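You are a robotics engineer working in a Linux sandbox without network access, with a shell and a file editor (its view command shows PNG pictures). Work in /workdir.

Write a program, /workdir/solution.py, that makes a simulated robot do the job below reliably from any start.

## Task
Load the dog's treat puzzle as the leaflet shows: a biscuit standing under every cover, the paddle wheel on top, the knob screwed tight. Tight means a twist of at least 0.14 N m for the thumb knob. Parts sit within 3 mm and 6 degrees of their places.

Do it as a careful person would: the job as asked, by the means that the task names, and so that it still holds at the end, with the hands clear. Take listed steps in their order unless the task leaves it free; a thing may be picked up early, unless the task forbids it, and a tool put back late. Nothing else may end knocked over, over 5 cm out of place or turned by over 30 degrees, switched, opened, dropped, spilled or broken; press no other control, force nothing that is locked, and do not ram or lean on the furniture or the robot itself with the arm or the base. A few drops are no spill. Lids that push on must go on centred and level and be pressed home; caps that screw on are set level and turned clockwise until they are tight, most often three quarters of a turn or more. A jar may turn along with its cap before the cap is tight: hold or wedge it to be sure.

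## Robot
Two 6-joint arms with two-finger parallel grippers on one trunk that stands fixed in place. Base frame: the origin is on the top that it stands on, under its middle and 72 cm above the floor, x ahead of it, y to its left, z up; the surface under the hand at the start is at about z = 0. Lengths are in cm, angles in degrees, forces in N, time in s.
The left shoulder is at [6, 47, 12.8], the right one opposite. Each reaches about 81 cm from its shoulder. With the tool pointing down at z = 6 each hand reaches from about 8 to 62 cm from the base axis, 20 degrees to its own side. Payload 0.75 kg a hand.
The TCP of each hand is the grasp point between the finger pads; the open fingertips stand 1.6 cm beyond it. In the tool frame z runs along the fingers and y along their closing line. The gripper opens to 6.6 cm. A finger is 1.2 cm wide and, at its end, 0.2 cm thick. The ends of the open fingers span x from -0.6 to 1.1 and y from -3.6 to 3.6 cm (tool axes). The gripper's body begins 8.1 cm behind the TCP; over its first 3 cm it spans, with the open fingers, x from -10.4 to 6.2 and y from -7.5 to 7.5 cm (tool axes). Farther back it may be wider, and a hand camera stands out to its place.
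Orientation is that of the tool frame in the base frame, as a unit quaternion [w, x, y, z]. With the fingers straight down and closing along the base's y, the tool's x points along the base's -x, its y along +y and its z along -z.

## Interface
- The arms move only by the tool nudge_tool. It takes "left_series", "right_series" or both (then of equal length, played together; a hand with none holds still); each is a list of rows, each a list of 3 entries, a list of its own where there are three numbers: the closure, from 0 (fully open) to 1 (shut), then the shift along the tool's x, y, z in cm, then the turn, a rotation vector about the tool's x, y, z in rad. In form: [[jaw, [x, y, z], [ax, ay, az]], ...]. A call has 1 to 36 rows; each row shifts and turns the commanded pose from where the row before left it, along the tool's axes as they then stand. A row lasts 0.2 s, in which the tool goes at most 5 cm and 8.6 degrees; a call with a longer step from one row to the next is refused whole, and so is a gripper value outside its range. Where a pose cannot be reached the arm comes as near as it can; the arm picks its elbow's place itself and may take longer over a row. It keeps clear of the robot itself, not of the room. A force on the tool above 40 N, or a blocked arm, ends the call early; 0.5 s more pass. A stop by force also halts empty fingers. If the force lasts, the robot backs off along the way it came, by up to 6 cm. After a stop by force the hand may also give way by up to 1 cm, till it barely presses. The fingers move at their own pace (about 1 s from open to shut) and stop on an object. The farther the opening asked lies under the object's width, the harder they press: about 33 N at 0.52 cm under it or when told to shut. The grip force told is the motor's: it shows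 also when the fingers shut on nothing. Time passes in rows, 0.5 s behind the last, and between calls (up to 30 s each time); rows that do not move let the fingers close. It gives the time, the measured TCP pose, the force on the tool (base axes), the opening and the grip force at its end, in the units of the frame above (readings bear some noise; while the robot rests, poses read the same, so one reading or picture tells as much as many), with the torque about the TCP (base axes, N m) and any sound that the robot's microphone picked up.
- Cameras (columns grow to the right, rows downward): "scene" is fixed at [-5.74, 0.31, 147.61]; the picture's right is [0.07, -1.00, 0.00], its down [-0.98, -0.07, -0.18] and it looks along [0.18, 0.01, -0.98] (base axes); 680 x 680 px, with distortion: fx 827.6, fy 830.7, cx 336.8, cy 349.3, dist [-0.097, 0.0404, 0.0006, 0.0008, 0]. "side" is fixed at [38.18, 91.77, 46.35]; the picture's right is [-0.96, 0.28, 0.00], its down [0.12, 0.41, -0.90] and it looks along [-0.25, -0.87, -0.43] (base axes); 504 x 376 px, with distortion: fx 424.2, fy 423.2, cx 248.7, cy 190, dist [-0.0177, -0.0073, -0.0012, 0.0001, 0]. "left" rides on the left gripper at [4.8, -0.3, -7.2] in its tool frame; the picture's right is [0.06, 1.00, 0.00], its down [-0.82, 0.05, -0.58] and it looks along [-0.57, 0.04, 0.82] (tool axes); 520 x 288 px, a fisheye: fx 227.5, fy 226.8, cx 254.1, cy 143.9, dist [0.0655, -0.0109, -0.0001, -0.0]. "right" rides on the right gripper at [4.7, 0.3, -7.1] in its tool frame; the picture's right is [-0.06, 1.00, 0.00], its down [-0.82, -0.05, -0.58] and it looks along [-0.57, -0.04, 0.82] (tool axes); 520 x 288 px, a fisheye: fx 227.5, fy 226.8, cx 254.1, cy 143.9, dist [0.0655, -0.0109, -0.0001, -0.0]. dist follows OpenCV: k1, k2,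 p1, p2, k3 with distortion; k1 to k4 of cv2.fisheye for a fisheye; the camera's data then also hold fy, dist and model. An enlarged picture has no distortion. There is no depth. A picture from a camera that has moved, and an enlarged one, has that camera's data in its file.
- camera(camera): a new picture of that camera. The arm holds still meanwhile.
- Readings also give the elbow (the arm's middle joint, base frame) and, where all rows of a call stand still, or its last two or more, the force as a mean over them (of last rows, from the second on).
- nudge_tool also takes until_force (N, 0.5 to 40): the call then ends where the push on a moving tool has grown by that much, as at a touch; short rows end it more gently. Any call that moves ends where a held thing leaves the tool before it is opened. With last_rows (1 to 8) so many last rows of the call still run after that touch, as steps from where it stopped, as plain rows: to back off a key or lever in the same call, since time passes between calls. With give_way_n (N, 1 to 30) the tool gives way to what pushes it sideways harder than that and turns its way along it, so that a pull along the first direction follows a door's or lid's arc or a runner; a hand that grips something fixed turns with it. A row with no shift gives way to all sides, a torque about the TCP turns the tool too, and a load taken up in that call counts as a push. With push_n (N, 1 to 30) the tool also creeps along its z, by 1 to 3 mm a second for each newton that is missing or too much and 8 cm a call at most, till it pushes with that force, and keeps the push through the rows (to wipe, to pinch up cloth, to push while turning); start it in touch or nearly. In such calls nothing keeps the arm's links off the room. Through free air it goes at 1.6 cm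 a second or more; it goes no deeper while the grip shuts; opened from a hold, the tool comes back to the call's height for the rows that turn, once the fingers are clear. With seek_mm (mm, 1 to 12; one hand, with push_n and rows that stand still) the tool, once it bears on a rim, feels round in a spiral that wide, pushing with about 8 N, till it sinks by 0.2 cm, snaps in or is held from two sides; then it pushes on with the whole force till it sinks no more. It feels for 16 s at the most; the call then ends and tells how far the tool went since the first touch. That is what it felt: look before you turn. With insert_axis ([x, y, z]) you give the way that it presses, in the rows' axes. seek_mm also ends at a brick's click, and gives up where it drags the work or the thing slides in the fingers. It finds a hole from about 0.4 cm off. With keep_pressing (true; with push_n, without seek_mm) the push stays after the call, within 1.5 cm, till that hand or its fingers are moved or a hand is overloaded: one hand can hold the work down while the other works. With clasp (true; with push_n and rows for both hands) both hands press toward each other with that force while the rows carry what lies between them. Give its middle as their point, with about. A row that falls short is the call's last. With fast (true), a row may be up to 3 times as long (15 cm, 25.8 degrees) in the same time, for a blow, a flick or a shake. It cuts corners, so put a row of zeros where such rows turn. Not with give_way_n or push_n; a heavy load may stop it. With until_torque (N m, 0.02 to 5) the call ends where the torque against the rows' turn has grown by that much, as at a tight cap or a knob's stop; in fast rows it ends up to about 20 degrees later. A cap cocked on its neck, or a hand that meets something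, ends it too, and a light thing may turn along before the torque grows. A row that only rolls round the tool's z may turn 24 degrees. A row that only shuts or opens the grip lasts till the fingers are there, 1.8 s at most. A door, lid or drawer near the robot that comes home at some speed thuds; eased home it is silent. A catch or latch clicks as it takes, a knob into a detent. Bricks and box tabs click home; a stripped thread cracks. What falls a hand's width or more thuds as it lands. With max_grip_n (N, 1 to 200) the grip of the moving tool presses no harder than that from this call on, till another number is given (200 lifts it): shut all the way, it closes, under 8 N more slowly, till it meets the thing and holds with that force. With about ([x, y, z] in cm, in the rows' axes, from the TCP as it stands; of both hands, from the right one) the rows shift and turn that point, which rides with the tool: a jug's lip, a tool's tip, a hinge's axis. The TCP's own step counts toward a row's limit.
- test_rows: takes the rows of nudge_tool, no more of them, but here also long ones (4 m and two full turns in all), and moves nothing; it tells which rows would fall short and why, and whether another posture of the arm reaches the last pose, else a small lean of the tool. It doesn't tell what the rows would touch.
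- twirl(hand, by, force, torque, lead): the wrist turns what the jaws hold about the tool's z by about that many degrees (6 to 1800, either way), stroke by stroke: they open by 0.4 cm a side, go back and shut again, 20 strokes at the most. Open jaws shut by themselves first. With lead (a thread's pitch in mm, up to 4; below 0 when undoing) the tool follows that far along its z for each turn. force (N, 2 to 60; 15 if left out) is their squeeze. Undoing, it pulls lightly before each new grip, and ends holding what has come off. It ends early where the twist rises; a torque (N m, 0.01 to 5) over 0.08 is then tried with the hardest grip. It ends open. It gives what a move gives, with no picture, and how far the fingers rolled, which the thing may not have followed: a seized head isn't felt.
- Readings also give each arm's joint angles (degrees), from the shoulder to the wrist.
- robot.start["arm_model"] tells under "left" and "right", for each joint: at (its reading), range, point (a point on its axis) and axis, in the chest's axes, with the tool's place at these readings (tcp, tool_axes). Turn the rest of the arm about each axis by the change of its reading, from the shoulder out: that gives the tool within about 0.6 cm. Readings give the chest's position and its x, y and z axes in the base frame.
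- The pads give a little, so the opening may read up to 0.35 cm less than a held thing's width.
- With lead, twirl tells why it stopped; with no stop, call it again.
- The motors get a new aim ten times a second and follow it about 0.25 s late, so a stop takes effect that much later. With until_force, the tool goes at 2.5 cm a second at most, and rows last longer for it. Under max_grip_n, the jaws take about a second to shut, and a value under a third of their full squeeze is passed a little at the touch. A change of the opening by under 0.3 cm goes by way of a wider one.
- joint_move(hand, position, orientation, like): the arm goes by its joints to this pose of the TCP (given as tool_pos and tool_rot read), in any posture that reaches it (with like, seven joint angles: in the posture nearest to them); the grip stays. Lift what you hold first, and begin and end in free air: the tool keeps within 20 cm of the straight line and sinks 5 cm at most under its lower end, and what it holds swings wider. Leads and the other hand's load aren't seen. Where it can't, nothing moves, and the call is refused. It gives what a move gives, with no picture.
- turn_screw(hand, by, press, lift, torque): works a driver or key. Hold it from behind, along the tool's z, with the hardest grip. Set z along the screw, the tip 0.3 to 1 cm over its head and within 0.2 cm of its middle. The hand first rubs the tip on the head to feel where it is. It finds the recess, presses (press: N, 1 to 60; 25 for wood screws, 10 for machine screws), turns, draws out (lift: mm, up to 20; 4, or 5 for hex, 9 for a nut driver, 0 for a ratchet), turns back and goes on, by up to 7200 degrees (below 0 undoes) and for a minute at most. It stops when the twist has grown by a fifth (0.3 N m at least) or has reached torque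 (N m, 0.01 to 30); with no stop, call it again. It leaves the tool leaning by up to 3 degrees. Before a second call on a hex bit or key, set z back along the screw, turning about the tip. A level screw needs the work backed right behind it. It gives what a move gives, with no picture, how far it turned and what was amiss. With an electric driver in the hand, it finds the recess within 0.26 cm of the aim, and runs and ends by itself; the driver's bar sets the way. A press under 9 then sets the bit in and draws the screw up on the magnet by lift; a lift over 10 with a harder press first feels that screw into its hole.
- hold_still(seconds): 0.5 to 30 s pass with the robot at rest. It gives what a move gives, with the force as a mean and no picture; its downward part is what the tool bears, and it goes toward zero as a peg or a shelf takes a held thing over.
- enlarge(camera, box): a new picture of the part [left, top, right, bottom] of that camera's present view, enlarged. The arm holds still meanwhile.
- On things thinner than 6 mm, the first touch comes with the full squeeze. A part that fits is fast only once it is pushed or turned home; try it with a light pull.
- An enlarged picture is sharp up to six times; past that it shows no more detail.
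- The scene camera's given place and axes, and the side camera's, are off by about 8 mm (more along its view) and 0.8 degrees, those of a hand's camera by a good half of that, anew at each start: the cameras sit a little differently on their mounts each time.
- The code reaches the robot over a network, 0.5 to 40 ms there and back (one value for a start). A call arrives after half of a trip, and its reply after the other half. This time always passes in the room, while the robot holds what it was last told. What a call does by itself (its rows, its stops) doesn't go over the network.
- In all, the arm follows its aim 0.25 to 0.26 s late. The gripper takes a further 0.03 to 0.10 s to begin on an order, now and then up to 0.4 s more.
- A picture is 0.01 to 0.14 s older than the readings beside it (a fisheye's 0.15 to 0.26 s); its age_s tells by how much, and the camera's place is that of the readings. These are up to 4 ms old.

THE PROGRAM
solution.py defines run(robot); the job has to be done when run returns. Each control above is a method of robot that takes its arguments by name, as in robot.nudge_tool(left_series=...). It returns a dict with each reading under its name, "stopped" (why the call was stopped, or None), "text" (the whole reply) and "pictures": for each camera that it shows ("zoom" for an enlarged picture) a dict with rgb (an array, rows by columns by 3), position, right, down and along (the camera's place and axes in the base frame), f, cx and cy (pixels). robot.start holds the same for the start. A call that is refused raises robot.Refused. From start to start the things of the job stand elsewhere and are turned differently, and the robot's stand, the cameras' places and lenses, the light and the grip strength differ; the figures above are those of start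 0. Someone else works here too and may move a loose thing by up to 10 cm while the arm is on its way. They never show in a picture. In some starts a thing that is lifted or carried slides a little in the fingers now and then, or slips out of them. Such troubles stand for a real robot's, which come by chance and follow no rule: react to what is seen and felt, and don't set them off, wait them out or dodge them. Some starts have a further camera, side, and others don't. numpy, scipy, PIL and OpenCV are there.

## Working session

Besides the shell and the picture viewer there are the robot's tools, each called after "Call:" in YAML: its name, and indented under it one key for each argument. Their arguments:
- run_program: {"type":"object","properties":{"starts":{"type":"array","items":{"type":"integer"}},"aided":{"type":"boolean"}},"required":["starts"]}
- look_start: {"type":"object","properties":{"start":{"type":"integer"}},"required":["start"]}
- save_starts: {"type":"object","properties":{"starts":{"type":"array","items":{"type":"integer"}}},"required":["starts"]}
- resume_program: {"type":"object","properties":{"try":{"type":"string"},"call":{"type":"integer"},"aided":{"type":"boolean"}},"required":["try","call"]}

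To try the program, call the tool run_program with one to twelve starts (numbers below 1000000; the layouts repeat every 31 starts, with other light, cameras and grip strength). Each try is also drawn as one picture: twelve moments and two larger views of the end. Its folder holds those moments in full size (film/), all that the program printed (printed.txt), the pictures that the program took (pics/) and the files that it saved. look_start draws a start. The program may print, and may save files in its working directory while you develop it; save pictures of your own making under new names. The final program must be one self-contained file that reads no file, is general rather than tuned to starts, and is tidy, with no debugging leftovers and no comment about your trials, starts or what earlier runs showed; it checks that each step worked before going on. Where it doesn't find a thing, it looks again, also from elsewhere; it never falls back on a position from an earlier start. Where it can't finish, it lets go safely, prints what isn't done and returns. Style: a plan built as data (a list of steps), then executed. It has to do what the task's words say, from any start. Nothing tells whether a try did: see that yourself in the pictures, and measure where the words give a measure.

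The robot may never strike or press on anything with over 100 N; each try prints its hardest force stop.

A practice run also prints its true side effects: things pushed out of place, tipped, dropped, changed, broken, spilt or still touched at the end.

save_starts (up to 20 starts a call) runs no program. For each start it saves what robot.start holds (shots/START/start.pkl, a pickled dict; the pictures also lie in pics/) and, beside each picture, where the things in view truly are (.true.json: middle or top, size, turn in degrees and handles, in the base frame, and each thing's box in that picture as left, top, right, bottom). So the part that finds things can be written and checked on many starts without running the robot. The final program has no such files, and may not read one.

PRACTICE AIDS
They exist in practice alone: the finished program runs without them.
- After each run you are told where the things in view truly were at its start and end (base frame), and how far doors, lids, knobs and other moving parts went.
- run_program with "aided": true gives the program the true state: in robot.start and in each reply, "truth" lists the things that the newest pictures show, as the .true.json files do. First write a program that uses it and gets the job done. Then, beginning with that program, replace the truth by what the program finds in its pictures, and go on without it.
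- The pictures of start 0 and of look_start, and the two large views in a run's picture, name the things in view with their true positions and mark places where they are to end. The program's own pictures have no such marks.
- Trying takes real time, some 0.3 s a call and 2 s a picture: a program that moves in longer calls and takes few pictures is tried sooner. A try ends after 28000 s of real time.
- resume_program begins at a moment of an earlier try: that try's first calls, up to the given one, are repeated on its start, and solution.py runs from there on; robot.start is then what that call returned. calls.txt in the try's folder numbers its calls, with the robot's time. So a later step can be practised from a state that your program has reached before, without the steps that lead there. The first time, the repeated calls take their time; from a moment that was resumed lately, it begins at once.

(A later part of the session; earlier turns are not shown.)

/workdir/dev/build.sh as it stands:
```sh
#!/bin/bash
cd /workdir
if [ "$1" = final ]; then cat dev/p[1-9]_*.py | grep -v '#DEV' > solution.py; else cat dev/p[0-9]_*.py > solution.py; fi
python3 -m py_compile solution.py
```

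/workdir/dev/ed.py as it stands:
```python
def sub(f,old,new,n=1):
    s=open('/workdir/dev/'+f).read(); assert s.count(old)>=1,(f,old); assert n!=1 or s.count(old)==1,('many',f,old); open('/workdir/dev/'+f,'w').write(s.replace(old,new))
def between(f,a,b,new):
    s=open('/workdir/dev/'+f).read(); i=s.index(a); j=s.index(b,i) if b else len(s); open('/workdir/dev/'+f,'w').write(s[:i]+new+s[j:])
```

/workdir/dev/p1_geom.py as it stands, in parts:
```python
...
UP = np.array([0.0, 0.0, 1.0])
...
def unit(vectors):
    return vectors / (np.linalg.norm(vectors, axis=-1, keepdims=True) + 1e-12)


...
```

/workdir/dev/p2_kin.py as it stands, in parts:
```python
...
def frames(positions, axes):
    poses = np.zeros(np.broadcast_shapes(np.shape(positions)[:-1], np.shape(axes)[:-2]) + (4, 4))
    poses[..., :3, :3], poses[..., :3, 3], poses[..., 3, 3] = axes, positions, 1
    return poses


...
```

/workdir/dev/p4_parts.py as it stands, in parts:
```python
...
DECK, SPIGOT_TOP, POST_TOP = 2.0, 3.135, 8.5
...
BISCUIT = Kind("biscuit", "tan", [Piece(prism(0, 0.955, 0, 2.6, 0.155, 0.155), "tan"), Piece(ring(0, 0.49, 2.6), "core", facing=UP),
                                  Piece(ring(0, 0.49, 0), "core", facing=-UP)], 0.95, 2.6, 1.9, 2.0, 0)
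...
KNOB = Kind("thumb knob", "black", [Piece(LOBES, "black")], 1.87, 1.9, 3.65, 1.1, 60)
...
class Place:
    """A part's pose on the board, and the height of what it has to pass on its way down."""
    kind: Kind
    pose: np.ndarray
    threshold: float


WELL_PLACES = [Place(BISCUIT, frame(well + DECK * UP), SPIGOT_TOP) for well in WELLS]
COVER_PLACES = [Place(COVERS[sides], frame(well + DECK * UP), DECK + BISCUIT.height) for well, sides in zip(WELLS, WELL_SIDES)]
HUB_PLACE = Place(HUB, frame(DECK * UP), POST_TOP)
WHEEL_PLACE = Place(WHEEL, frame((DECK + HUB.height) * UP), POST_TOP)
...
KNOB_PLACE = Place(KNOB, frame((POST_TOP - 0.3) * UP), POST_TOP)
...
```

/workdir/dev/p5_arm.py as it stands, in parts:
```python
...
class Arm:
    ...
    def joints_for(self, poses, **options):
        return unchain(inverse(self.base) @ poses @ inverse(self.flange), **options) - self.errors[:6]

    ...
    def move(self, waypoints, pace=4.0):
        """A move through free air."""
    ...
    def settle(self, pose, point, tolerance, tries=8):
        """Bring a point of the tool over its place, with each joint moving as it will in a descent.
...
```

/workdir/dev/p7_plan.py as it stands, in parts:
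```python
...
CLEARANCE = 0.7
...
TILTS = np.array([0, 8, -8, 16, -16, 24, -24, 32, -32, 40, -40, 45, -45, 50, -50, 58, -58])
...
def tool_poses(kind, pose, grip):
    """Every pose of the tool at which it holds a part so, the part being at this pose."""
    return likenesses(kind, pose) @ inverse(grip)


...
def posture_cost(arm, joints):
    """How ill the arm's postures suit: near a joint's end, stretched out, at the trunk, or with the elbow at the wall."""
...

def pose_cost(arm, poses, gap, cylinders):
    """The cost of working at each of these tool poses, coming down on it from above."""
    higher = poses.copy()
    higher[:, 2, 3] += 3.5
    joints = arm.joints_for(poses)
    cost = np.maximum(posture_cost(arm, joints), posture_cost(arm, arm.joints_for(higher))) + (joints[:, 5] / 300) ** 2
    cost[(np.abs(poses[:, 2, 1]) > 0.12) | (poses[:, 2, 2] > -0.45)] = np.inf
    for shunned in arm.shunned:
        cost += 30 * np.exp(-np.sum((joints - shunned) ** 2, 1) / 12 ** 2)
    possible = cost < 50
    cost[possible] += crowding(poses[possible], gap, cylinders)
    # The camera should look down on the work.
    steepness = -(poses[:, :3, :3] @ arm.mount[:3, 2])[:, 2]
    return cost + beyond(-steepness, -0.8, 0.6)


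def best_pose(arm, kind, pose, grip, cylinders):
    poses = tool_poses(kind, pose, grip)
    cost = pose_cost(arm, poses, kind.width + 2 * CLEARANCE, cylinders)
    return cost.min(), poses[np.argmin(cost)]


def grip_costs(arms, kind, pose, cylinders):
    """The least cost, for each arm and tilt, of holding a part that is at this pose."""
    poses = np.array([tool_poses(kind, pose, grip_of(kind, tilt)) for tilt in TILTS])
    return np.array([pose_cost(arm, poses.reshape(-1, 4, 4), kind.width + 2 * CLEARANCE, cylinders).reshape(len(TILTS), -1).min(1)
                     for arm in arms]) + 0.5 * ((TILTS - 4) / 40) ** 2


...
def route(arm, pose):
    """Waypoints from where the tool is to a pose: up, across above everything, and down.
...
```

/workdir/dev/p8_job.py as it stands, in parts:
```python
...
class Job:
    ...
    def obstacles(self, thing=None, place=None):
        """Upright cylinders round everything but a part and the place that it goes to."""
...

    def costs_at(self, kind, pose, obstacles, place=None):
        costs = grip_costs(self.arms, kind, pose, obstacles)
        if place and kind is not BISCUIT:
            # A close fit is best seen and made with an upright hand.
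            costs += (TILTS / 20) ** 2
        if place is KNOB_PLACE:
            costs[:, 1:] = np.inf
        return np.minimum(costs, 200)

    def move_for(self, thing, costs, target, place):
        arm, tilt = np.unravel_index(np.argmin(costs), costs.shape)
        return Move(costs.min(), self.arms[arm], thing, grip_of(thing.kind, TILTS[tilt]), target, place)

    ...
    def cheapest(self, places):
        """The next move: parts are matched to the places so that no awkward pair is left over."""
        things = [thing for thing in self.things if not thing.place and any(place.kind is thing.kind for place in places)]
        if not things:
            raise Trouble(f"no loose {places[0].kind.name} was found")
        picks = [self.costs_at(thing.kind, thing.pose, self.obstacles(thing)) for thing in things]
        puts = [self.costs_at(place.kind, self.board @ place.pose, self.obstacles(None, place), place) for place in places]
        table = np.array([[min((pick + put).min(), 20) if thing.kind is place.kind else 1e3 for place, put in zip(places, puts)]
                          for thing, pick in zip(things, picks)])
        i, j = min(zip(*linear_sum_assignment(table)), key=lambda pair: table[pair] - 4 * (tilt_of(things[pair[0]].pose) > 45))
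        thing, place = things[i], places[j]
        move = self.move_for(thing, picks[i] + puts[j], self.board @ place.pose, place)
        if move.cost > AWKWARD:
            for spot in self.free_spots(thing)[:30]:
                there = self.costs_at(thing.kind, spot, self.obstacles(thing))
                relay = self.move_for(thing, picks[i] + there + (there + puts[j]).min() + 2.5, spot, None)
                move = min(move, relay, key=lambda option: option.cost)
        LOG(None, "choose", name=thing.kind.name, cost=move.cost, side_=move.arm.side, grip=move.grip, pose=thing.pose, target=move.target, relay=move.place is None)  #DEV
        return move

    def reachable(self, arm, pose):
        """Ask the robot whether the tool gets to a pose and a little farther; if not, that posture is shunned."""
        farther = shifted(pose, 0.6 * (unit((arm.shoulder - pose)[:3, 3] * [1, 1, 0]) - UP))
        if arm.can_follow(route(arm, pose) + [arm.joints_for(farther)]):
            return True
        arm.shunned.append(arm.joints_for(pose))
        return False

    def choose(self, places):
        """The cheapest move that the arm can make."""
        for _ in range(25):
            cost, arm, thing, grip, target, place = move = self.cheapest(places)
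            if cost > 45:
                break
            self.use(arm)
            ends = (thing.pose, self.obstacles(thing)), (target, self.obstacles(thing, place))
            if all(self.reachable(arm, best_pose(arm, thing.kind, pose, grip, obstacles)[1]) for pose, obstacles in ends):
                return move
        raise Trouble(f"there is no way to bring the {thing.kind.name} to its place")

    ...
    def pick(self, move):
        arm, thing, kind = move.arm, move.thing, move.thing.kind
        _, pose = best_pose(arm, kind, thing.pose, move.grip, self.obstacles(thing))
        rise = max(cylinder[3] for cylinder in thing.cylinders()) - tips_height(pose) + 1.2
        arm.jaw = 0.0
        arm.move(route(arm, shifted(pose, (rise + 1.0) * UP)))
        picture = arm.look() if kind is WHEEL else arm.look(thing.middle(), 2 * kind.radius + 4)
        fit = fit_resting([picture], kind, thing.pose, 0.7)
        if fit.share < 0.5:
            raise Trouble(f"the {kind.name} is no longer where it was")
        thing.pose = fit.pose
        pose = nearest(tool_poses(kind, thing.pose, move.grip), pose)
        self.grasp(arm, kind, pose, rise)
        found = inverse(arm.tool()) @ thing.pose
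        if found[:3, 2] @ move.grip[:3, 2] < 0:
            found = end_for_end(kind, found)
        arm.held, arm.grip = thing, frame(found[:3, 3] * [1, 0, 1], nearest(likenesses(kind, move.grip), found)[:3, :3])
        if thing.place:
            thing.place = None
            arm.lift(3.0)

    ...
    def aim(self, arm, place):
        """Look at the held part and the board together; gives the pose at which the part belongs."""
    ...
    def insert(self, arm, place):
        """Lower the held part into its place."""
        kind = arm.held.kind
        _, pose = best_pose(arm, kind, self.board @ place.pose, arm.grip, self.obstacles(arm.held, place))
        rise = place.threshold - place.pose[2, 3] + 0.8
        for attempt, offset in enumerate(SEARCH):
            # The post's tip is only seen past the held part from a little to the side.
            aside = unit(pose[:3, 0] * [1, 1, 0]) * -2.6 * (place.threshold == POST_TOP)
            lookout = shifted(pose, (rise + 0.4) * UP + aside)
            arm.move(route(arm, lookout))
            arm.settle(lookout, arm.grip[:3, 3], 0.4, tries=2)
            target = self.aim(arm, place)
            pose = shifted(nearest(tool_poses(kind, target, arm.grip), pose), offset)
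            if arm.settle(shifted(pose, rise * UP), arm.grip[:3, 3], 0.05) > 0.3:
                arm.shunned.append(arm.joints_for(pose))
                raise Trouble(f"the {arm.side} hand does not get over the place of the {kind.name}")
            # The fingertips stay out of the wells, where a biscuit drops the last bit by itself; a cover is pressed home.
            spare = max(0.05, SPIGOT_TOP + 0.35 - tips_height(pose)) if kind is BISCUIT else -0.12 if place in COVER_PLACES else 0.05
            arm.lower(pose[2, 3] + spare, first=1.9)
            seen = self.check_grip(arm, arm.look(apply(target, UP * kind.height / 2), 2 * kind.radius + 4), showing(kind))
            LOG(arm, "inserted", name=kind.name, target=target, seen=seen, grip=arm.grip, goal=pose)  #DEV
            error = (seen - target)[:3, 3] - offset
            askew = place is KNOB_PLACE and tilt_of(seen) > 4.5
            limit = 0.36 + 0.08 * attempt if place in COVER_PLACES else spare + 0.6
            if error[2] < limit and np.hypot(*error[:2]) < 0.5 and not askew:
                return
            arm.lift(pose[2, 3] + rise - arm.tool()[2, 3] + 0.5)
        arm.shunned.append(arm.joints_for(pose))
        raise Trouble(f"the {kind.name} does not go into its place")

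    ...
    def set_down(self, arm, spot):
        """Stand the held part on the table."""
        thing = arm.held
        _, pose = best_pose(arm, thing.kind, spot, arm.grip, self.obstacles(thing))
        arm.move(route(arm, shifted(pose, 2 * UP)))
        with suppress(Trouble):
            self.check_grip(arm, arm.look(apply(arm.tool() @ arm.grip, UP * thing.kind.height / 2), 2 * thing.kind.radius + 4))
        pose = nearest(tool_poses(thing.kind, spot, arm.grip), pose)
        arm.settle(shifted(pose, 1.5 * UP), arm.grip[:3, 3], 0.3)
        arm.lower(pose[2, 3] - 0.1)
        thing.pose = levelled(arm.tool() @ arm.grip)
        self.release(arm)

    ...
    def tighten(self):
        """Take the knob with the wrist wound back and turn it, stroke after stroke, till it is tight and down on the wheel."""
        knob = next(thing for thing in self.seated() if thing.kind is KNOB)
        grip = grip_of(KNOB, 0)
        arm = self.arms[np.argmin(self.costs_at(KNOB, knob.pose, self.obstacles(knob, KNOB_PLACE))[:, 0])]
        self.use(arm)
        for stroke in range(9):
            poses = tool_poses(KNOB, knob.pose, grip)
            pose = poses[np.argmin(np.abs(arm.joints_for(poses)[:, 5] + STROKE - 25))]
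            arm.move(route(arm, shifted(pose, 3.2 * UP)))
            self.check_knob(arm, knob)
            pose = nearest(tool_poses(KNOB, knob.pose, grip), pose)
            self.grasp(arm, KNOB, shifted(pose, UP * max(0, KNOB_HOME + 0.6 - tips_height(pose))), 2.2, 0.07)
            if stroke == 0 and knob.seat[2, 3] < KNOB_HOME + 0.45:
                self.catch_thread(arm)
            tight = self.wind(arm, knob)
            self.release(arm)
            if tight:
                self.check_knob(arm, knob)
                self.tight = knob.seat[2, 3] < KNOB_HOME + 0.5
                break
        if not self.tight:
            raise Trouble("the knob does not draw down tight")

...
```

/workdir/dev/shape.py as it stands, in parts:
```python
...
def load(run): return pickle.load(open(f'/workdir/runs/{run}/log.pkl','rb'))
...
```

```bash
cd /workdir/dev; export OMP_NUM_THREADS=1 OPENBLAS_NUM_THREADS=1
cat > /tmp/e3.py <<'E'
import sys; sys.path.insert(0,'/workdir/dev')
from ed import *
between('p7_plan.py','def pose_cost(','    cost[(np.abs','''def lookout(poses, rise, place=None):
    """Tool poses raised for a look at the work; the post's tip is only seen past a held part from a little to the side."""
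    aside = 2.6 if place and place.threshold == POST_TOP else 0.0
    return frames(poses[..., :3, 3] + rise * UP - aside * unit(poses[..., :3, 0] * [1, 1, 0]), poses[..., :3, :3])


def pose_cost(arm, poses, gap, cylinders, place=None):
    """The cost of working at each of these tool poses, coming down on it from above."""
    rise = max(3.5, place.rise() if place else 0)
    joints, above, aside = arm.joints_for(np.array([poses, lookout(poses, rise), lookout(poses, rise, place)]))
    cost = np.max([posture_cost(arm, joints), posture_cost(arm, above), 0.5 * posture_cost(arm, aside)], 0) + (joints[:, 5] / 300) ** 2
''')
sub('p7_plan.py','''def best_pose(arm, kind, pose, grip, cylinders):
    poses = tool_poses(kind, pose, grip)
    cost = pose_cost(arm, poses, kind.width + 2 * CLEARANCE, cylinders)
    return cost.min(), poses[np.argmin(cost)]''','''def best_pose(arm, kind, pose, grip, cylinders, place=None):
    poses = tool_poses(kind, pose, grip)
    return poses[np.argmin(pose_cost(arm, poses, kind.width + 2 * CLEARANCE, cylinders, place))]''')
sub('p7_plan.py','def grip_costs(arms, kind, pose, cylinders):','def grip_costs(arms, kind, pose, cylinders, place=None):')
sub('p7_plan.py','''    return np.array([pose_cost(arm, poses.reshape(-1, 4, 4), kind.width + 2 * CLEARANCE, cylinders).reshape(len(TILTS), -1).min(1)
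                     for arm in arms]) + 0.5 * ((TILTS - 4) / 40) ** 2''','''    costs = np.array([pose_cost(arm, np.vstack(poses), kind.width + 2 * CLEARANCE, cylinders, place) for arm in arms])
    costs = costs.reshape(len(arms), len(TILTS), -1).min(2) + 0.5 * ((TILTS - 4) / 40) ** 2
    if place and kind is not BISCUIT:
        # A close fit is best seen and made with an upright hand.
        costs += (TILTS / 20) ** 2
    if place is KNOB_PLACE:
        costs[:, TILTS != 0] = np.inf
    return np.minimum(costs, 200)''')
between('p8_job.py','    def costs_at(','    def move_for','''    def costs_at(self, thing, pose, place=None):
        return grip_costs(self.arms, thing.kind, pose, self.obstacles(thing, place), place)

''')
sub('p8_job.py','self.costs_at(thing.kind, thing.pose, self.obstacles(thing))','self.costs_at(thing, thing.pose)')
sub('p8_job.py','self.costs_at(place.kind, self.board @ place.pose, self.obstacles(None, place), place)','grip_costs(self.arms, place.kind, self.board @ place.pose, self.obstacles(None, place), place)')
sub('p8_job.py','self.costs_at(thing.kind, spot, self.obstacles(thing))','self.costs_at(thing, spot)')
sub('p8_job.py','self.costs_at(KNOB, knob.pose, self.obstacles(knob, KNOB_PLACE))','self.costs_at(knob, knob.pose, KNOB_PLACE)')
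sub('p8_job.py','''            ends = (thing.pose, self.obstacles(thing)), (target, self.obstacles(thing, place))
            if all(self.reachable(arm, best_pose(arm, thing.kind, pose, grip, obstacles)[1]) for pose, obstacles in ends):''','''            if all(self.reachable(arm, self.tool_at(arm, thing, pose, grip, end)) for pose, end in ((thing.pose, None), (target, place))):''')
sub('p8_job.py','''    def move_for(self''','''    def tool_at(self, arm, thing, pose, grip, place=None):
        return best_pose(arm, thing.kind, pose, grip, self.obstacles(thing, place), place)

    def move_for(self''')
sub('p8_job.py','_, pose = best_pose(arm, kind, thing.pose, move.grip, self.obstacles(thing))','pose = self.tool_at(arm, thing, thing.pose, move.grip)')
sub('p8_job.py','''        _, pose = best_pose(arm, kind, self.board @ place.pose, arm.grip, self.obstacles(arm.held, place))
        rise = place.threshold - place.pose[2, 3] + 0.8
''','''        pose, rise = self.tool_at(arm, arm.held, self.board @ place.pose, arm.grip, place), place.rise()
''')
sub('p8_job.py','_, pose = best_pose(arm, thing.kind, spot, arm.grip, self.obstacles(thing))','pose = self.tool_at(arm, thing, spot, arm.grip)')
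between('p8_job.py',"            # The post's tip is only seen",'            target = self.aim(','''            view = lookout(pose, rise + 0.4, place)
            arm.move(route(arm, view))
            arm.settle(view, arm.grip[:3, 3], 0.4, tries=2)
''')
sub('p4_parts.py','''    threshold: float
''','''    threshold: float

    def rise(self):
        """How far above its place the part hangs clear."""
        return self.threshold - self.pose[2, 3] + 0.8
''')
E
python /tmp/e3.py; ./build.sh; python t_plan.py $(seq 0 19) | cut -c1-200
cat > v.py <<'E'
from shape import *
L=load('016_start4')
for rng in (range(200,246),range(248,300)):
    T={}
    for x in [L[i] for i in rng]:
        if x['tag']=='look':
            for t in x['truth'] or []:
                if 'biscuit' in t['name']: T[tuple(t['centre'])]=t['tilt']
    print(T)
E
python v.py
```

```text
0 15 biscui[23. 37.]lying 3.2l40; thumb [ 44. -32.] 4.4r16 relay;
1 15
2 15 biscui[15. 17.]lying 4.8l-58;
3 15 thumb [ 44. -35.] 3.5r16 relay;
4 15 thumb [ 13. -33.] 3.4r32 relay;
5 15 biscui[15. 21.]lying 3.7l40; biscui[28.  9.]lying 4.6l50; spinne[ 17. -37.] 2.9r24;
6 15 biscui[25. 16.]lying 5.1l50; thumb [ 20. -48.] 3.2r24 relay;
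7 15 biscui[34. 25.]lying 4.0l50;
8 15 biscui[17. 28.]lying 3.2l45; hexago[49. -1.] 3.4l-24;
9 15
10 15 square[46. -1.] 2.7l16;
11 15 thumb [ 45. -26.] 4.4r16 relay;
12 15
13 15 round [ 15. -36.] 3.6r32;
14 15 round [ 21. -53.] 5.5r40 relay; paddle[42. 17.] 4.6l-32; thumb [ 15. -25.] 2.6r8 relay;
15 15 biscui[19. 28.]lying 3.9l-50; thumb [ 13. -31.] 3.0r24 relay;
16 15 biscui[13. 16.]lying 3.5l40; thumb [ 14. -33.] 3.3r32 relay;
17 15 biscui[29. 10.]lying 6.9l-58;
18 15 spinne[ 14. -33.] 3.1r24;
19 15 biscui[28. 16.]lying 4.9l50;
36.839306116104126
{(15.9, 35.0, 1.3): 0, (39.8, -12.4, 3.3): 0, (31.3, -12.5, 3.3): 0, (7.5, 16.0, 1.3): 0, (6.2, 9.4, 1.3): 0, (39.5, 2.1, 5.5): 1, (39.5, 2.2, 3.4): 0, (39.5, 2.3, 3.3): 0}
{(15.9, 35.0, 1.3): 0, (39.8, -12.4, 3.3): 0, (31.3, -12.5, 3.3): 0, (14.7, 29.6, 1.3): 180, (6.2, 9.4, 1.3): 0, (39.5, 2.3, 3.3): 0}
```

Call:
run_program:
  starts: [32,37,40,42,43,44,47,48,49,50,69,70]
  aided: true

```text
start 32: the program ran to its end; ended at 995 s after 775 calls; force stops 0; side effects: none; picture: runs/023_start32/film.png
truly, at the start (base frame, cm): treat puzzle board middle [33.3, -2.9, 4.2], turned -88.0 degrees; dog biscuit middle [19.6, 15.8, 2.0], turned -135.0 degrees; round cover middle [28.4, -35.2, 1.8], turned -71.0 degrees; dog biscuit middle [11.2, 0.7, 1.3], turned -171.0 degrees; square cover middle [27.7, -25.0, 1.8], turned 76.0 degrees; dog biscuit middle [37.3, 37.3, 1.3], turned -93.0 degrees; hexagonal cover middle [22.3, -45.2, 1.8], turned 156.0 degrees; dog biscuit middle [1.4, 12.1, 1.3], turned 51.0 degrees; round cover middle [14.0, -17.6, 1.8], turned 71.0 degrees; dog biscuit middle [28.8, 38.5, 1.3], turned -103.0 degrees; square cover middle [38.9, -21.1, 1.8], turned -95.0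 degrees; dog biscuit middle [14.8, -6.4, 1.3], turned -159.0 degrees; hexagonal cover middle [15.4, -27.9, 1.8], turned -89.0 degrees; spinner hub middle [15.4, -32.1, 2.0], turned 119.0 degrees; paddle wheel middle [42.5, 24.1, 0.8], turned 93.0 degrees; thumb knob middle [39.8, -41.0, 1.0], turned -46.0 degrees
truly, at the end (base frame, cm): treat puzzle board middle [33.3, -2.9, 4.2], turned -88.0 degrees; dog biscuit middle [33.1, 5.5, 3.3], turned -133.0 degrees; round cover middle [33.5, -11.3, 3.8], turned -54.0 degrees; dog biscuit middle [40.7, -6.9, 3.3], turned 162.0 degrees; square cover middle [25.8, 1.0, 3.8], turned 92.0 degrees; dog biscuit middle [40.5, 1.4, 3.3], turned -136.0 degrees; hexagonal cover middle [26.2, -7.3, 3.8], turned -148.0 degrees; dog biscuit middle [26.0, 0.9, 3.3], turned 37.0 degrees; round cover middle [33.0, 5.5, 3.8], turned 58.0 degrees; dog biscuit middle [26.3, -7.5, 3.3], turned -161.0 degrees; square cover middle [40.7, -6.9, 3.8], turned -88.0 degrees; dog biscuit middle [33.7, -11.3, 3.3], turned 174.0 degrees; hexagonal cover middle [40.4, 1.6, 3.8], turned 92.0 degrees; spinner hub middle [33.3, -2.8, 4.0], turned 31.0 degrees; paddle wheel middle [32.2, -1.1, 6.7], turned 32.0 degrees; thumb knob middle [33.3, -2.9, 8.5], turned -112.0 degrees
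The puzzle is loaded.

start 37: the program ran to its end; ended at 1062 s after 824 calls; force stops 0; side effects: none; picture: runs/023_start37/film.png
truly, at the start (base frame, cm): treat puzzle board middle [32.0, -2.7, 4.2], turned -90.0 degrees; dog biscuit middle [10.4, 1.1, 1.3], turned -166.0 degrees; round cover middle [18.4, -32.4, 1.8], turned 34.0 degrees; dog biscuit middle [20.8, 32.7, 2.0], turned 163.0 degrees; square cover middle [37.9, -30.4, 1.8], turned -155.0 degrees; dog biscuit middle [25.2, 14.9, 0.9], turned -179.0 degrees; hexagonal cover middle [14.2, -13.1, 1.8], turned -3.0 degrees; dog biscuit middle [11.9, 30.2, 1.3], turned 9.0 degrees; round cover middle [36.9, -39.4, 1.8], turned 105.0 degrees; dog biscuit middle [14.3, 7.9, 1.3], turned 95.0 degrees; square cover middle [29.5, -44.7, 1.8], turned 180.0 degrees; dog biscuit middle [49.7, 3.3, 1.3], turned 76.0 degrees; hexagonal cover middle [42.0, -22.1, 1.8], turned -17.0 degrees; spinner hub middle [7.5, -17.8, 2.0], turned -42.0 degrees; paddle wheel middle [41.2, 25.6, 0.8], turned 97.0 degrees; thumb knob middle [19.7, -48.2, 1.0], turned 161.0 degrees
truly, at the end (base frame, cm): 
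The puzzle is loaded.

start 40: the program ran to its end; ended at 985 s after 787 calls; force stops 0; side effects: none; picture: runs/023_start40/film.png
truly, at the start (base frame, cm): treat puzzle board middle [31.3, -3.0, 4.2], turned -88.0 degrees; dog biscuit middle [50.0, 0.1, 1.3], turned -5.0 degrees; round cover middle [25.1, -49.3, 1.8], turned 149.0 degrees; dog biscuit middle [34.8, 38.4, 1.3], turned -36.0 degrees; square cover middle [32.9, -28.5, 1.8], turned -20.0 degrees; dog biscuit middle [27.2, 36.9, 1.3], turned 23.0 degrees; hexagonal cover middle [26.6, -41.0, 1.8], turned -25.0 degrees; dog biscuit middle [12.6, 11.7, 1.3], turned 116.0 degrees; round cover middle [34.4, -21.6, 1.8], turned 101.0 degrees; dog biscuit middle [13.8, 21.1, 1.3], turned 147.0 degrees; square cover middle [48.4, -15.4, 1.8], turned -99.0 degrees; dog biscuit middle [23.5, 27.5, 2.0], turned -127.0 degrees; hexagonal cover middle [33.9, -38.8, 1.8], turned -146.0 degrees; spinner hub middle [42.8, -26.3, 2.0], turned -23.0 degrees; paddle wheel middle [41.6, 24.5, 0.8], turned 92.0 degrees; thumb knob middle [21.3, -25.7, 1.0], turned -11.0 degrees
truly, at the end (base frame, cm): treat puzzle board middle [31.3, -3.0, 4.2], turned -88.0 degrees; dog biscuit middle [31.6, -11.4, 3.3], turned -153.0 degrees; round cover middle [31.0, 5.4, 3.8], turned -29.0 degrees; dog biscuit middle [24.1, -7.5, 3.3], turned -94.0 degrees; square cover middle [38.8, -6.9, 3.8], turned 2.0 degrees; hexagonal cover middle [38.4, 1.5, 3.8], turned -28.0 degrees; dog biscuit middle [38.9, -7.0, 3.3], turned 72.0 degrees; round cover middle [31.6, -11.3, 3.8], turned 118.0 degrees; dog biscuit middle [23.9, 1.0, 3.3], turned 165.0 degrees; square cover middle [24.0, 1.0, 3.8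], turned 92.0 degrees; dog biscuit middle [38.6, 1.4, 3.3], turned -123.0 degrees; hexagonal cover middle [24.2, -7.3, 3.8], turned -88.0 degrees; spinner hub middle [31.3, -3.0, 4.0], turned -172.0 degrees; paddle wheel middle [30.3, -1.1, 6.7], turned 30.0 degrees; thumb knob middle [31.3, -3.0, 8.5], turned 128.0 degrees; biscuit plate middle [25.4, 22.3, 0.4], turned -89.0 degrees
The puzzle is loaded.

start 42: the program ran to its end; ended at 999 s after 789 calls; force stops 0; side effects: none; picture: runs/023_start42/film.png
truly, at the start (base frame, cm): treat puzzle board middle [32.0, -2.7, 4.2], turned -90.0 degrees; dog biscuit middle [13.2, -7.3, 1.3], turned 106.0 degrees; round cover middle [24.2, -36.9, 1.8], turned 19.0 degrees; dog biscuit middle [30.8, 39.3, 1.3], turned -118.0 degrees; square cover middle [39.9, -37.7, 1.8], turned 112.0 degrees; dog biscuit middle [8.2, 0.4, 1.3], turned 60.0 degrees; hexagonal cover middle [19.1, -20.1, 1.8], turned -124.0 degrees; dog biscuit middle [47.4, 6.1, 1.3], turned 117.0 degrees; round cover middle [38.2, -27.0, 1.8], turned -65.0 degrees; dog biscuit middle [20.9, 33.8, 1.3], turned -130.0 degrees; square cover middle [33.1, -48.4, 1.8], turned 175.0 degrees; dog biscuit middle [14.7, 9.1, 1.3], turned 131.0 degrees; hexagonal cover middle [27.4, -20.5, 1.8], turned 112.0 degrees; spinner hub middle [47.8, -8.4, 2.0], turned -176.0 degrees; paddle wheel middle [42.5, 23.9, 0.8], turned 93.0 degrees; thumb knob middle [45.2, -26.1, 1.0], turned -116.0 degrees
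truly, at the end (base frame, cm): treat puzzle board middle [32.0, -2.7, 4.2], turned -90.0 degrees; dog biscuit middle [31.9, -11.0, 3.3], turned 76.0 degrees; round cover middle [31.9, 5.6, 3.8], turned -57.0 degrees; dog biscuit middle [39.2, 1.5, 3.3], turned -165.0 degrees; square cover middle [39.2, -6.9, 3.8], turned -90.0 degrees; dog biscuit middle [24.7, -6.9, 3.3], turned 120.0 degrees; hexagonal cover middle [24.7, -6.9, 3.8], turned -150.0 degrees; dog biscuit middle [31.9, 5.7, 3.3], turned 176.0 degrees; round cover middle [32.0, -11.1, 3.8], turned -65.0 degrees; dog biscuit middle [24.7, 1.3, 3.3], turned -159.0 degrees; square cover middle [24.6, 1.5, 3.8], turned 90.0 degrees; dog biscuit middle [39.1, -7.0, 3.3], turned 100.0 degrees; hexagonal cover middle [39.3, 1.5, 3.8], turned 150.0 degrees; spinner hub middle [31.9, -2.7, 4.0], turned -26.0 degrees; paddle wheel middle [30.9, -0.9, 6.7], turned 30.0 degrees; thumb knob middle [32.0, -2.7, 8.5], turned -54.0 degrees
The puzzle is loaded.

start 43: the program ran to its end; ended at 1097 s after 858 calls; force stops 0; side effects: none; picture: runs/023_start43/film.png
truly, at the start (base frame, cm): treat puzzle board middle [33.9, -3.0, 4.2], turned -90.0 degrees; dog biscuit middle [14.0, 2.9, 1.3], turned -55.0 degrees; round cover middle [13.9, -22.0, 1.8], turned -72.0 degrees; dog biscuit middle [53.7, -5.7, 1.3], turned -142.0 degrees; square cover middle [9.0, -9.2, 1.8], turned 92.0 degrees; dog biscuit middle [21.5, -19.7, 1.3], turned -174.0 degrees; hexagonal cover middle [29.1, -37.0, 1.8], turned -38.0 degrees; dog biscuit middle [23.2, 15.4, 2.0], turned 94.0 degrees; round cover middle [13.7, -29.2, 1.8], turned -85.0 degrees; dog biscuit middle [39.4, 36.5, 1.3],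 turned -131.0 degrees; square cover middle [37.6, -36.3, 1.8], turned 90.0 degrees; dog biscuit middle [31.3, 39.1, 1.3], turned 37.0 degrees; hexagonal cover middle [38.1, -22.9, 1.8], turned -25.0 degrees; spinner hub middle [38.2, -44.6, 2.0], turned 27.0 degrees; paddle wheel middle [42.2, 22.0, 0.8], turned 86.0 degrees; thumb knob middle [28.6, -24.8, 1.0], turned -173.0 degrees
truly, at the end (base frame, cm): treat puzzle board middle [33.9, -3.0, 4.2], turned -90.0 degrees; dog biscuit middle [33.8, -11.3, 3.3], turned -85.0 degrees; round cover middle [33.9, -11.4, 3.8], turned -103.0 degrees; dog biscuit middle [26.6, -7.1, 3.3], turned 100.0 degrees; square cover middle [41.2, -7.2, 3.8], turned 90.0 degrees; dog biscuit middle [41.3, -7.1, 3.3], turned -173.0 degrees; hexagonal cover middle [26.6, -7.2, 3.8], turned 30.0 degrees; dog biscuit middle [33.8, 5.5, 3.3], turned 95.0 degrees; round cover middle [33.9, 5.4, 3.8], turned 151.0 degrees; dog biscuit middle [41.3, 1.1, 3.3], turned -146.0 degrees; square cover middle [26.6, 1.2, 3.8], turned 180.0 degrees; dog biscuit middle [26.6, 1.2, 3.3], turned -15.0 degrees; hexagonal cover middle [41.1, 1.2, 3.8], turned -30.0 degrees; spinner hub middle [33.9, -3.1, 4.0], turned -31.0 degrees; paddle wheel middle [35.9, -3.1, 6.7], turned -90.0 degrees; thumb knob middle [33.9, -3.0, 8.5], turned 6.0 degrees
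Setback at 'stand a biscuit in every well': the biscuit is no longer where it was
The puzzle is loaded.

start 44: the program ran to its end; ended at 1166 s after 893 calls; force stops 0; side effects: none; picture: runs/023_start44/film.png
truly, at the start (base frame, cm): treat puzzle board middle [35.6, -1.7, 4.2], turned -93.0 degrees; dog biscuit middle [9.5, 3.0, 2.0], turned 146.0 degrees; round cover middle [15.4, -35.7, 1.8], turned 113.0 degrees; dog biscuit middle [13.2, -5.2, 1.3], turned -17.0 degrees; square cover middle [27.0, -20.4, 1.8], turned -179.0 degrees; dog biscuit middle [22.3, 28.6, 1.3], turned 32.0 degrees; hexagonal cover middle [24.1, -33.6, 1.8], turned -92.0 degrees; dog biscuit middle [9.1, 31.0, 1.3], turned -135.0 degrees; round cover middle [37.1, -47.0, 1.8], turned -11.0 degrees; dog biscuit middle [47.3, 37.3, 1.3], turned 177.0 degrees; square cover middle [33.8, -32.8, 1.8], turned -71.0 degrees; dog biscuit middle [17.6, 31.3, 1.3], turned -12.0 degrees; hexagonal cover middle [9.7, -16.0, 1.8], turned -151.0 degrees; spinner hub middle [36.3, -21.8, 2.0], turned 132.0 degrees; paddle wheel middle [36.5, 22.1, 0.8], turned 1.0 degrees; thumb knob middle [26.9, -46.3, 1.0], turned 91.0 degrees
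truly, at the end (base frame, cm): treat puzzle board middle [35.6, -1.7, 4.2], turned -93.0 degrees; dog biscuit middle [42.8, -6.4, 3.3], turned -142.0 degrees; round cover middle [36.0, 6.6, 3.8], turned -114.0 degrees; dog biscuit middle [35.1, -10.1, 3.3], turned -34.0 degrees; square cover middle [42.6, -6.4, 3.8], turned -93.0 degrees; dog biscuit middle [28.1, -5.5, 3.3], turned 12.0 degrees; hexagonal cover middle [43.1, 2.1, 3.8], turned 147.0 degrees; dog biscuit middle [36.0, 6.6, 3.3], turned -34.0 degrees; round cover middle [35.2, -10.1, 3.8], turned 47.0 degrees; dog biscuit middle [43.0, 2.1, 3.3], turned 174.0 degrees; square cover middle [28.6, 2.8, 3.8], turned -3.0 degrees; dog biscuit middle [28.6, 2.6, 3.3], turned -17.0 degrees; hexagonal cover middle [28.1, -5.5, 3.8], turned -153.0 degrees; spinner hub middle [35.6, -1.8, 4.0], turned 42.0 degrees; paddle wheel middle [37.7, -1.9, 6.7], turned -93.0 degrees; thumb knob middle [35.6, -1.7, 8.5], turned -117.0 degrees
Setback at 'put the paddle wheel on top': the left arm's move was cut short (stopped in row 8 (left hand): the held thing left the tool; the commanded pose is now the measured one)
The puzzle is loaded.

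start 47: the program ran to its end; ended at 1018 s after 818 calls; force stops 0; side effects: none; picture: runs/023_start47/film.png
truly, at the start (base frame, cm): treat puzzle board middle [31.7, -4.3, 4.2], turned -91.0 degrees; dog biscuit middle [25.1, 19.2, 2.0], turned 168.0 degrees; round cover middle [10.1, -18.9, 1.8], turned -180.0 degrees; dog biscuit middle [38.2, 14.7, 1.3], turned 52.0 degrees; square cover middle [10.5, -7.8, 1.8], turned -104.0 degrees; dog biscuit middle [14.4, 5.1, 1.3], turned 42.0 degrees; hexagonal cover middle [44.3, -31.5, 1.8], turned -177.0 degrees; dog biscuit middle [20.0, 19.8, 2.0], turned -12.0 degrees; round cover middle [27.8, -36.1, 1.8], turned 176.0 degrees; dog biscuit middle [12.7, -0.4, 1.3], turned 135.0 degrees; square cover middle [28.9, -23.8, 1.8], turned 127.0 degrees; dog biscuit middle [14.6, 15.9, 0.9], turned -75.0 degrees; hexagonal cover middle [28.0, -46.9, 1.8], turned -33.0 degrees; spinner hub middle [39.0, -24.0, 2.0], turned -25.0 degrees; paddle wheel middle [40.1, 27.2, 0.8], turned 92.0 degrees; thumb knob middle [13.8, -32.9, 1.0], turned 121.0 degrees
truly, at the end (base frame, cm): treat puzzle board middle [31.7, -4.3, 4.2], turned -91.0 degrees; dog biscuit middle [32.0, 4.1, 3.3], turned 167.0 degrees; round cover middle [31.6, -12.7, 3.8], turned 150.0 degrees; dog biscuit middle [39.2, -0.4, 3.3], turned 38.0 degrees; square cover middle [24.4, 0.0, 3.8], turned -91.0 degrees; dog biscuit middle [31.5, -12.8, 3.3], turned 12.0 degrees; hexagonal cover middle [39.1, -0.2, 3.8], turned -31.0 degrees; dog biscuit middle [24.6, 0.0, 3.3], turned -12.0 degrees; round cover middle [31.9, 4.1, 3.8], turned 160.0 degrees; dog biscuit middle [24.3, -8.4, 3.3], turned 120.0 degrees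; square cover middle [38.9, -8.7, 3.8], turned 179.0 degrees; dog biscuit middle [38.7, -8.7, 3.3], turned -46.0 degrees; hexagonal cover middle [24.3, -8.5, 3.8], turned 29.0 degrees; spinner hub middle [31.6, -4.3, 4.0], turned -25.0 degrees; paddle wheel middle [30.7, -2.6, 6.7], turned 29.0 degrees; thumb knob middle [31.7, -4.3, 8.5], turned 5.0 degrees
The puzzle is loaded.

start 48: the program ran to its end; ended at 994 s after 804 calls; force stops 0; side effects: none; picture: runs/023_start48/film.png
truly, at the start (base frame, cm): treat puzzle board middle [27.1, -4.0, 4.2], turned -87.0 degrees; dog biscuit middle [21.1, 35.3, 1.3], turned -78.0 degrees; round cover middle [36.1, -23.8, 1.8], turned -106.0 degrees; dog biscuit middle [27.8, 11.2, 0.9], turned 44.0 degrees; square cover middle [6.2, -18.6, 1.8], turned 130.0 degrees; dog biscuit middle [5.4, 7.7, 1.3], turned 133.0 degrees; hexagonal cover middle [29.8, -22.7, 1.8], turned -3.0 degrees; dog biscuit middle [2.5, 17.8, 1.3], turned -25.0 degrees; round cover middle [29.7, -51.6, 1.8], turned -50.0 degrees; dog biscuit middle [10.7, -0.6, 1.3], turned 81.0 degrees; square cover middle [23.5, -41.9, 1.8], turned 106.0 degrees; dog biscuit middle [16.5, 13.9, 2.0], turned -26.0 degrees; hexagonal cover middle [22.0, -23.9, 1.8], turned -89.0 degrees; spinner hub middle [43.9, 4.3, 2.0], turned 18.0 degrees; paddle wheel middle [37.6, 23.7, 0.8], turned 88.0 degrees; thumb knob middle [29.3, -32.6, 1.0], turned 108.0 degrees
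truly, at the end (base frame, cm): treat puzzle board middle [27.1, -4.1, 4.2], turned -87.0 degrees; round cover middle [27.5, -12.4, 3.8], turned -87.0 degrees; dog biscuit middle [27.6, -12.4, 3.3], turned -42.0 degrees; square cover middle [19.6, -0.3, 3.8], turned 93.0 degrees; dog biscuit middle [20.1, -8.7, 3.3], turned -118.0 degrees; hexagonal cover middle [34.1, 0.6, 3.8], turned 32.0 degrees; dog biscuit middle [26.8, 4.2, 3.3], turned 8.0 degrees; round cover middle [26.7, 4.3, 3.8], turned 28.0 degrees; dog biscuit middle [34.5, -8.0, 3.3], turned 85.0 degrees; square cover middle [34.6, -7.9, 3.8], turned 92.0 degrees; dog biscuit middle [34.3, 0.5, 3.3], turned -26.0 degrees; hexagonal cover middle [20.0, -8.5, 3.8], turned -87.0 degrees; spinner hub middle [27.1, -4.1, 4.0], turned 5.0 degrees; paddle wheel middle [26.0, -2.3, 6.7], turned 32.0 degrees; thumb knob middle [27.1, -4.1, 8.5], turned 8.0 degrees; leaflet middle [57.8, -27.0, 13.3], turned -90.0 degrees
Setback at 'stand a biscuit in every well': the biscuit is no longer where it was
The puzzle is loaded.

start 49: the program ran to its end; ended at 1142 s after 900 calls; force stops 0; side effects: none; picture: runs/023_start49/film.png
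truly, at the start (base frame, cm): treat puzzle board middle [32.0, -2.7, 4.2], turned -90.0 degrees; dog biscuit middle [9.2, 24.9, 1.3], turned 21.0 degrees; round cover middle [28.1, -50.4, 1.8], turned -143.0 degrees; dog biscuit middle [9.9, 7.6, 1.3], turned -23.0 degrees; square cover middle [45.2, -22.2, 1.8], turned -32.0 degrees; dog biscuit middle [11.8, 0.5, 1.3], turned -23.0 degrees; hexagonal cover middle [5.1, -14.4, 1.8], turned -172.0 degrees; dog biscuit middle [48.3, 9.1, 1.3], turned 42.0 degrees; round cover middle [24.4, -20.5, 1.8], turned 42.0 degrees; dog biscuit middle [5.5, 10.4, 1.3], turned 89.0 degrees; square cover middle [39.0, -39.5, 1.8], turned -124.0 degrees; dog biscuit middle [27.2, 13.9, 2.0], turned 13.0 degrees; hexagonal cover middle [8.6, -26.4, 1.8], turned 85.0 degrees; spinner hub middle [14.4, -32.9, 2.0], turned -177.0 degrees; paddle wheel middle [41.5, 22.8, 0.8], turned -84.0 degrees; thumb knob middle [35.2, -32.7, 1.0], turned 146.0 degrees
truly, at the end (base frame, cm): treat puzzle board middle [32.0, -2.8, 4.2], turned -90.0 degrees; dog biscuit middle [24.9, 1.4, 3.3], turned 35.0 degrees; round cover middle [32.0, 5.6, 3.8], turned -45.0 degrees; dog biscuit middle [39.3, -7.1, 3.3], turned -53.0 degrees; square cover middle [24.8, 1.5, 3.8], turned 180.0 degrees; dog biscuit middle [32.0, -11.2, 3.3], turned -52.0 degrees; hexagonal cover middle [24.7, -6.9, 3.8], turned -150.0 degrees; dog biscuit middle [32.1, 5.6, 3.3], turned -136.0 degrees; round cover middle [32.0, -11.2, 3.8], turned 42.0 degrees; dog biscuit middle [39.3, 1.3, 3.3], turned 105.0 degrees; square cover middle [39.3, -7.0, 3.8], turned -90.0 degrees; dog biscuit middle [24.8, -7.1, 3.3], turned -1.0 degrees; hexagonal cover middle [39.3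, 1.4, 3.8], turned -150.0 degrees; spinner hub middle [32.0, -2.7, 4.0], turned 94.0 degrees; paddle wheel middle [30.9, -4.6, 6.7], turned 149.0 degrees; thumb knob middle [32.0, -2.8, 8.5], turned 65.0 degrees
Setback at 'stand a biscuit in every well': the biscuit is no longer where it was
Setback at 'put the paddle wheel on top': the left arm's move was cut short (stopped in row 8 (left hand): the held thing left the tool; the commanded pose is now the measured one)
The puzzle is loaded.

start 50: the program ran to its end; ended at 881 s after 724 calls; force stops 0; side effects: none; picture: runs/023_start50/film.png
truly, at the start (base frame, cm): treat puzzle board middle [32.0, -2.7, 4.2], turned -90.0 degrees; dog biscuit middle [28.9, 33.0, 2.0], turned -42.0 degrees; round cover middle [37.8, -19.7, 1.8], turned 120.0 degrees; dog biscuit middle [14.4, -7.8, 1.3], turned 113.0 degrees; square cover middle [35.5, -28.8, 1.8], turned -174.0 degrees; dog biscuit middle [27.9, 14.3, 0.9], turned -179.0 degrees; hexagonal cover middle [18.5, -21.4, 1.8], turned 84.0 degrees; dog biscuit middle [5.1, 16.1, 1.3], turned -97.0 degrees; round cover middle [25.4, -23.4, 1.8], turned -82.0 degrees; dog biscuit middle [16.3, 3.3, 1.3], turned -152.0 degrees; square cover middle [20.4, -36.0, 1.8], turned -127.0 degrees; dog biscuit middle [24.5, 24.4, 2.0], turned 8.0 degrees; hexagonal cover middle [42.0, -33.3, 1.8], turned 107.0 degrees; spinner hub middle [45.8, -24.5, 2.0], turned -60.0 degrees; paddle wheel middle [41.9, 23.3, 0.8], turned 90.0 degrees; thumb knob middle [39.2, -44.0, 1.0], turned -142.0 degrees
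truly, at the end (base frame, cm): treat puzzle board middle [32.0, -2.8, 4.2], turned -90.0 degrees; dog biscuit middle [39.2, 1.3, 3.3], turned -73.0 degrees; round cover middle [31.9, -11.2, 3.8], turned 135.0 degrees; dog biscuit middle [31.8, -11.2, 3.3], turned 99.0 degrees; square cover middle [39.2, -7.0, 3.8], turned -90.0 degrees; dog biscuit middle [32.0, 5.5, 3.3], turned 0.0 degrees; hexagonal cover middle [39.2, 1.4, 3.8], turned 150.0 degrees; dog biscuit middle [24.7, -7.1, 3.3], turned -90.0 degrees; round cover middle [31.9, 5.6, 3.8], turned -61.0 degrees; dog biscuit middle [39.1, -7.0, 3.3], turned 178.0 degrees; square cover middle [24.8, 1.5, 3.8], turned -90.0 degrees; dog biscuit middle [24.7, 1.4, 3.3], turned -7.0 degrees; hexagonal cover middle [24.6, -6.9, 3.8], turned 29.0 degrees; spinner hub middle [32.0, -2.8, 4.0], turned 91.0 degrees; paddle wheel middle [30.9, -1.0, 6.7], turned 29.0 degrees; thumb knob middle [32.0, -2.8, 8.5], turned 126.0 degrees
The puzzle is loaded.

start 69: the program ran to its end; ended at 1003 s after 803 calls; force stops 0; side effects: none; picture: runs/023_start69/film.png
truly, at the start (base frame, cm): treat puzzle board middle [31.0, -2.5, 4.2], turned -95.0 degrees; dog biscuit middle [20.7, 37.6, 1.3], turned 12.0 degrees; round cover middle [30.1, -24.1, 1.8], turned -61.0 degrees; dog biscuit middle [13.2, 15.0, 1.3], turned 136.0 degrees; square cover middle [40.8, -44.7, 1.8], turned 152.0 degrees; dog biscuit middle [33.1, 24.5, 0.9], turned 96.0 degrees; hexagonal cover middle [14.2, -31.4, 1.8], turned 169.0 degrees; dog biscuit middle [49.1, 9.2, 1.3], turned 146.0 degrees; round cover middle [24.7, -33.6, 1.8], turned -94.0 degrees; dog biscuit middle [48.2, -0.6, 1.3], turned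 64.0 degrees; square cover middle [38.1, -25.4, 1.8], turned -169.0 degrees; dog biscuit middle [10.8, 4.5, 1.3], turned -53.0 degrees; hexagonal cover middle [31.3, -39.6, 1.8], turned 118.0 degrees; spinner hub middle [47.2, -23.9, 2.0], turned 179.0 degrees; paddle wheel middle [42.6, 24.2, 0.8], turned 91.0 degrees; thumb knob middle [13.4, -18.9, 1.0], turned 99.0 degrees
truly, at the end (base frame, cm): treat puzzle board middle [31.0, -2.4, 4.2], turned -95.0 degrees; dog biscuit middle [31.7, 6.0, 3.3], turned 53.0 degrees; round cover middle [30.2, -10.8, 3.8], turned -50.0 degrees; dog biscuit middle [38.7, 1.1, 3.3], turned 162.0 degrees; square cover middle [24.1, 2.4, 3.8], turned -5.0 degrees; dog biscuit middle [24.2, 2.5, 3.3], turned -155.0 degrees; hexagonal cover middle [38.6, 1.2, 3.8], turned -95.0 degrees; dog biscuit middle [23.4, -6.0, 3.3], turned -10.0 degrees; round cover middle [31.7, 6.0, 3.8], turned 90.0 degrees; dog biscuit middle [30.3, -10.7, 3.3], turned -76.0 degrees; square cover middle [37.9, -7.3, 3.8], turned 175.0 degrees; dog biscuit middle [37.9, -7.2, 3.3], turned -73.0 degrees; hexagonal cover middle [23.4, -5.9, 3.8], turned 145.0 degrees; spinner hub middle [31.0, -2.4, 4.0], turned 135.0 degrees; paddle wheel middle [29.8, -4.1, 6.7], turned 145.0 degrees; thumb knob middle [31.0, -2.4, 8.5], turned -119.0 degrees
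Setback at 'stand a biscuit in every well': the biscuit is no longer where it was
The puzzle is loaded.

start 70: the program ran to its end; ended at 1033 s after 812 calls; force stops 0; side effects: none; picture: runs/023_start70/film.png
truly, at the start (base frame, cm): treat puzzle board middle [30.0, 1.1, 4.2], turned -92.0 degrees; dog biscuit middle [30.4, 27.2, 2.0], turned -149.0 degrees; round cover middle [34.0, -16.7, 1.8], turned -108.0 degrees; dog biscuit middle [17.9, 28.0, 0.9], turned -94.0 degrees; square cover middle [44.6, -26.8, 1.8], turned -74.0 degrees; dog biscuit middle [11.4, 15.4, 1.3], turned 126.0 degrees; hexagonal cover middle [17.0, -23.8, 1.8], turned -32.0 degrees; dog biscuit middle [11.3, 28.0, 1.3], turned 84.0 degrees; round cover middle [23.9, -17.3, 1.8], turned 91.0 degrees; dog biscuit middle [33.1, 42.2, 1.3], turned -73.0 degrees; square cover middle [38.0, -39.7, 1.8], turned 15.0 degrees; dog biscuit middle [13.5, 8.4, 1.3], turned 80.0 degrees; hexagonal cover middle [48.8, -1.1, 1.8], turned 169.0 degrees; spinner hub middle [26.1, -28.4, 2.0], turned -98.0 degrees; paddle wheel middle [41.9, 28.3, 0.8], turned 90.0 degrees; thumb knob middle [27.9, -41.9, 1.0], turned 111.0 degrees
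truly, at the end (base frame, cm): 
The puzzle is loaded.
```

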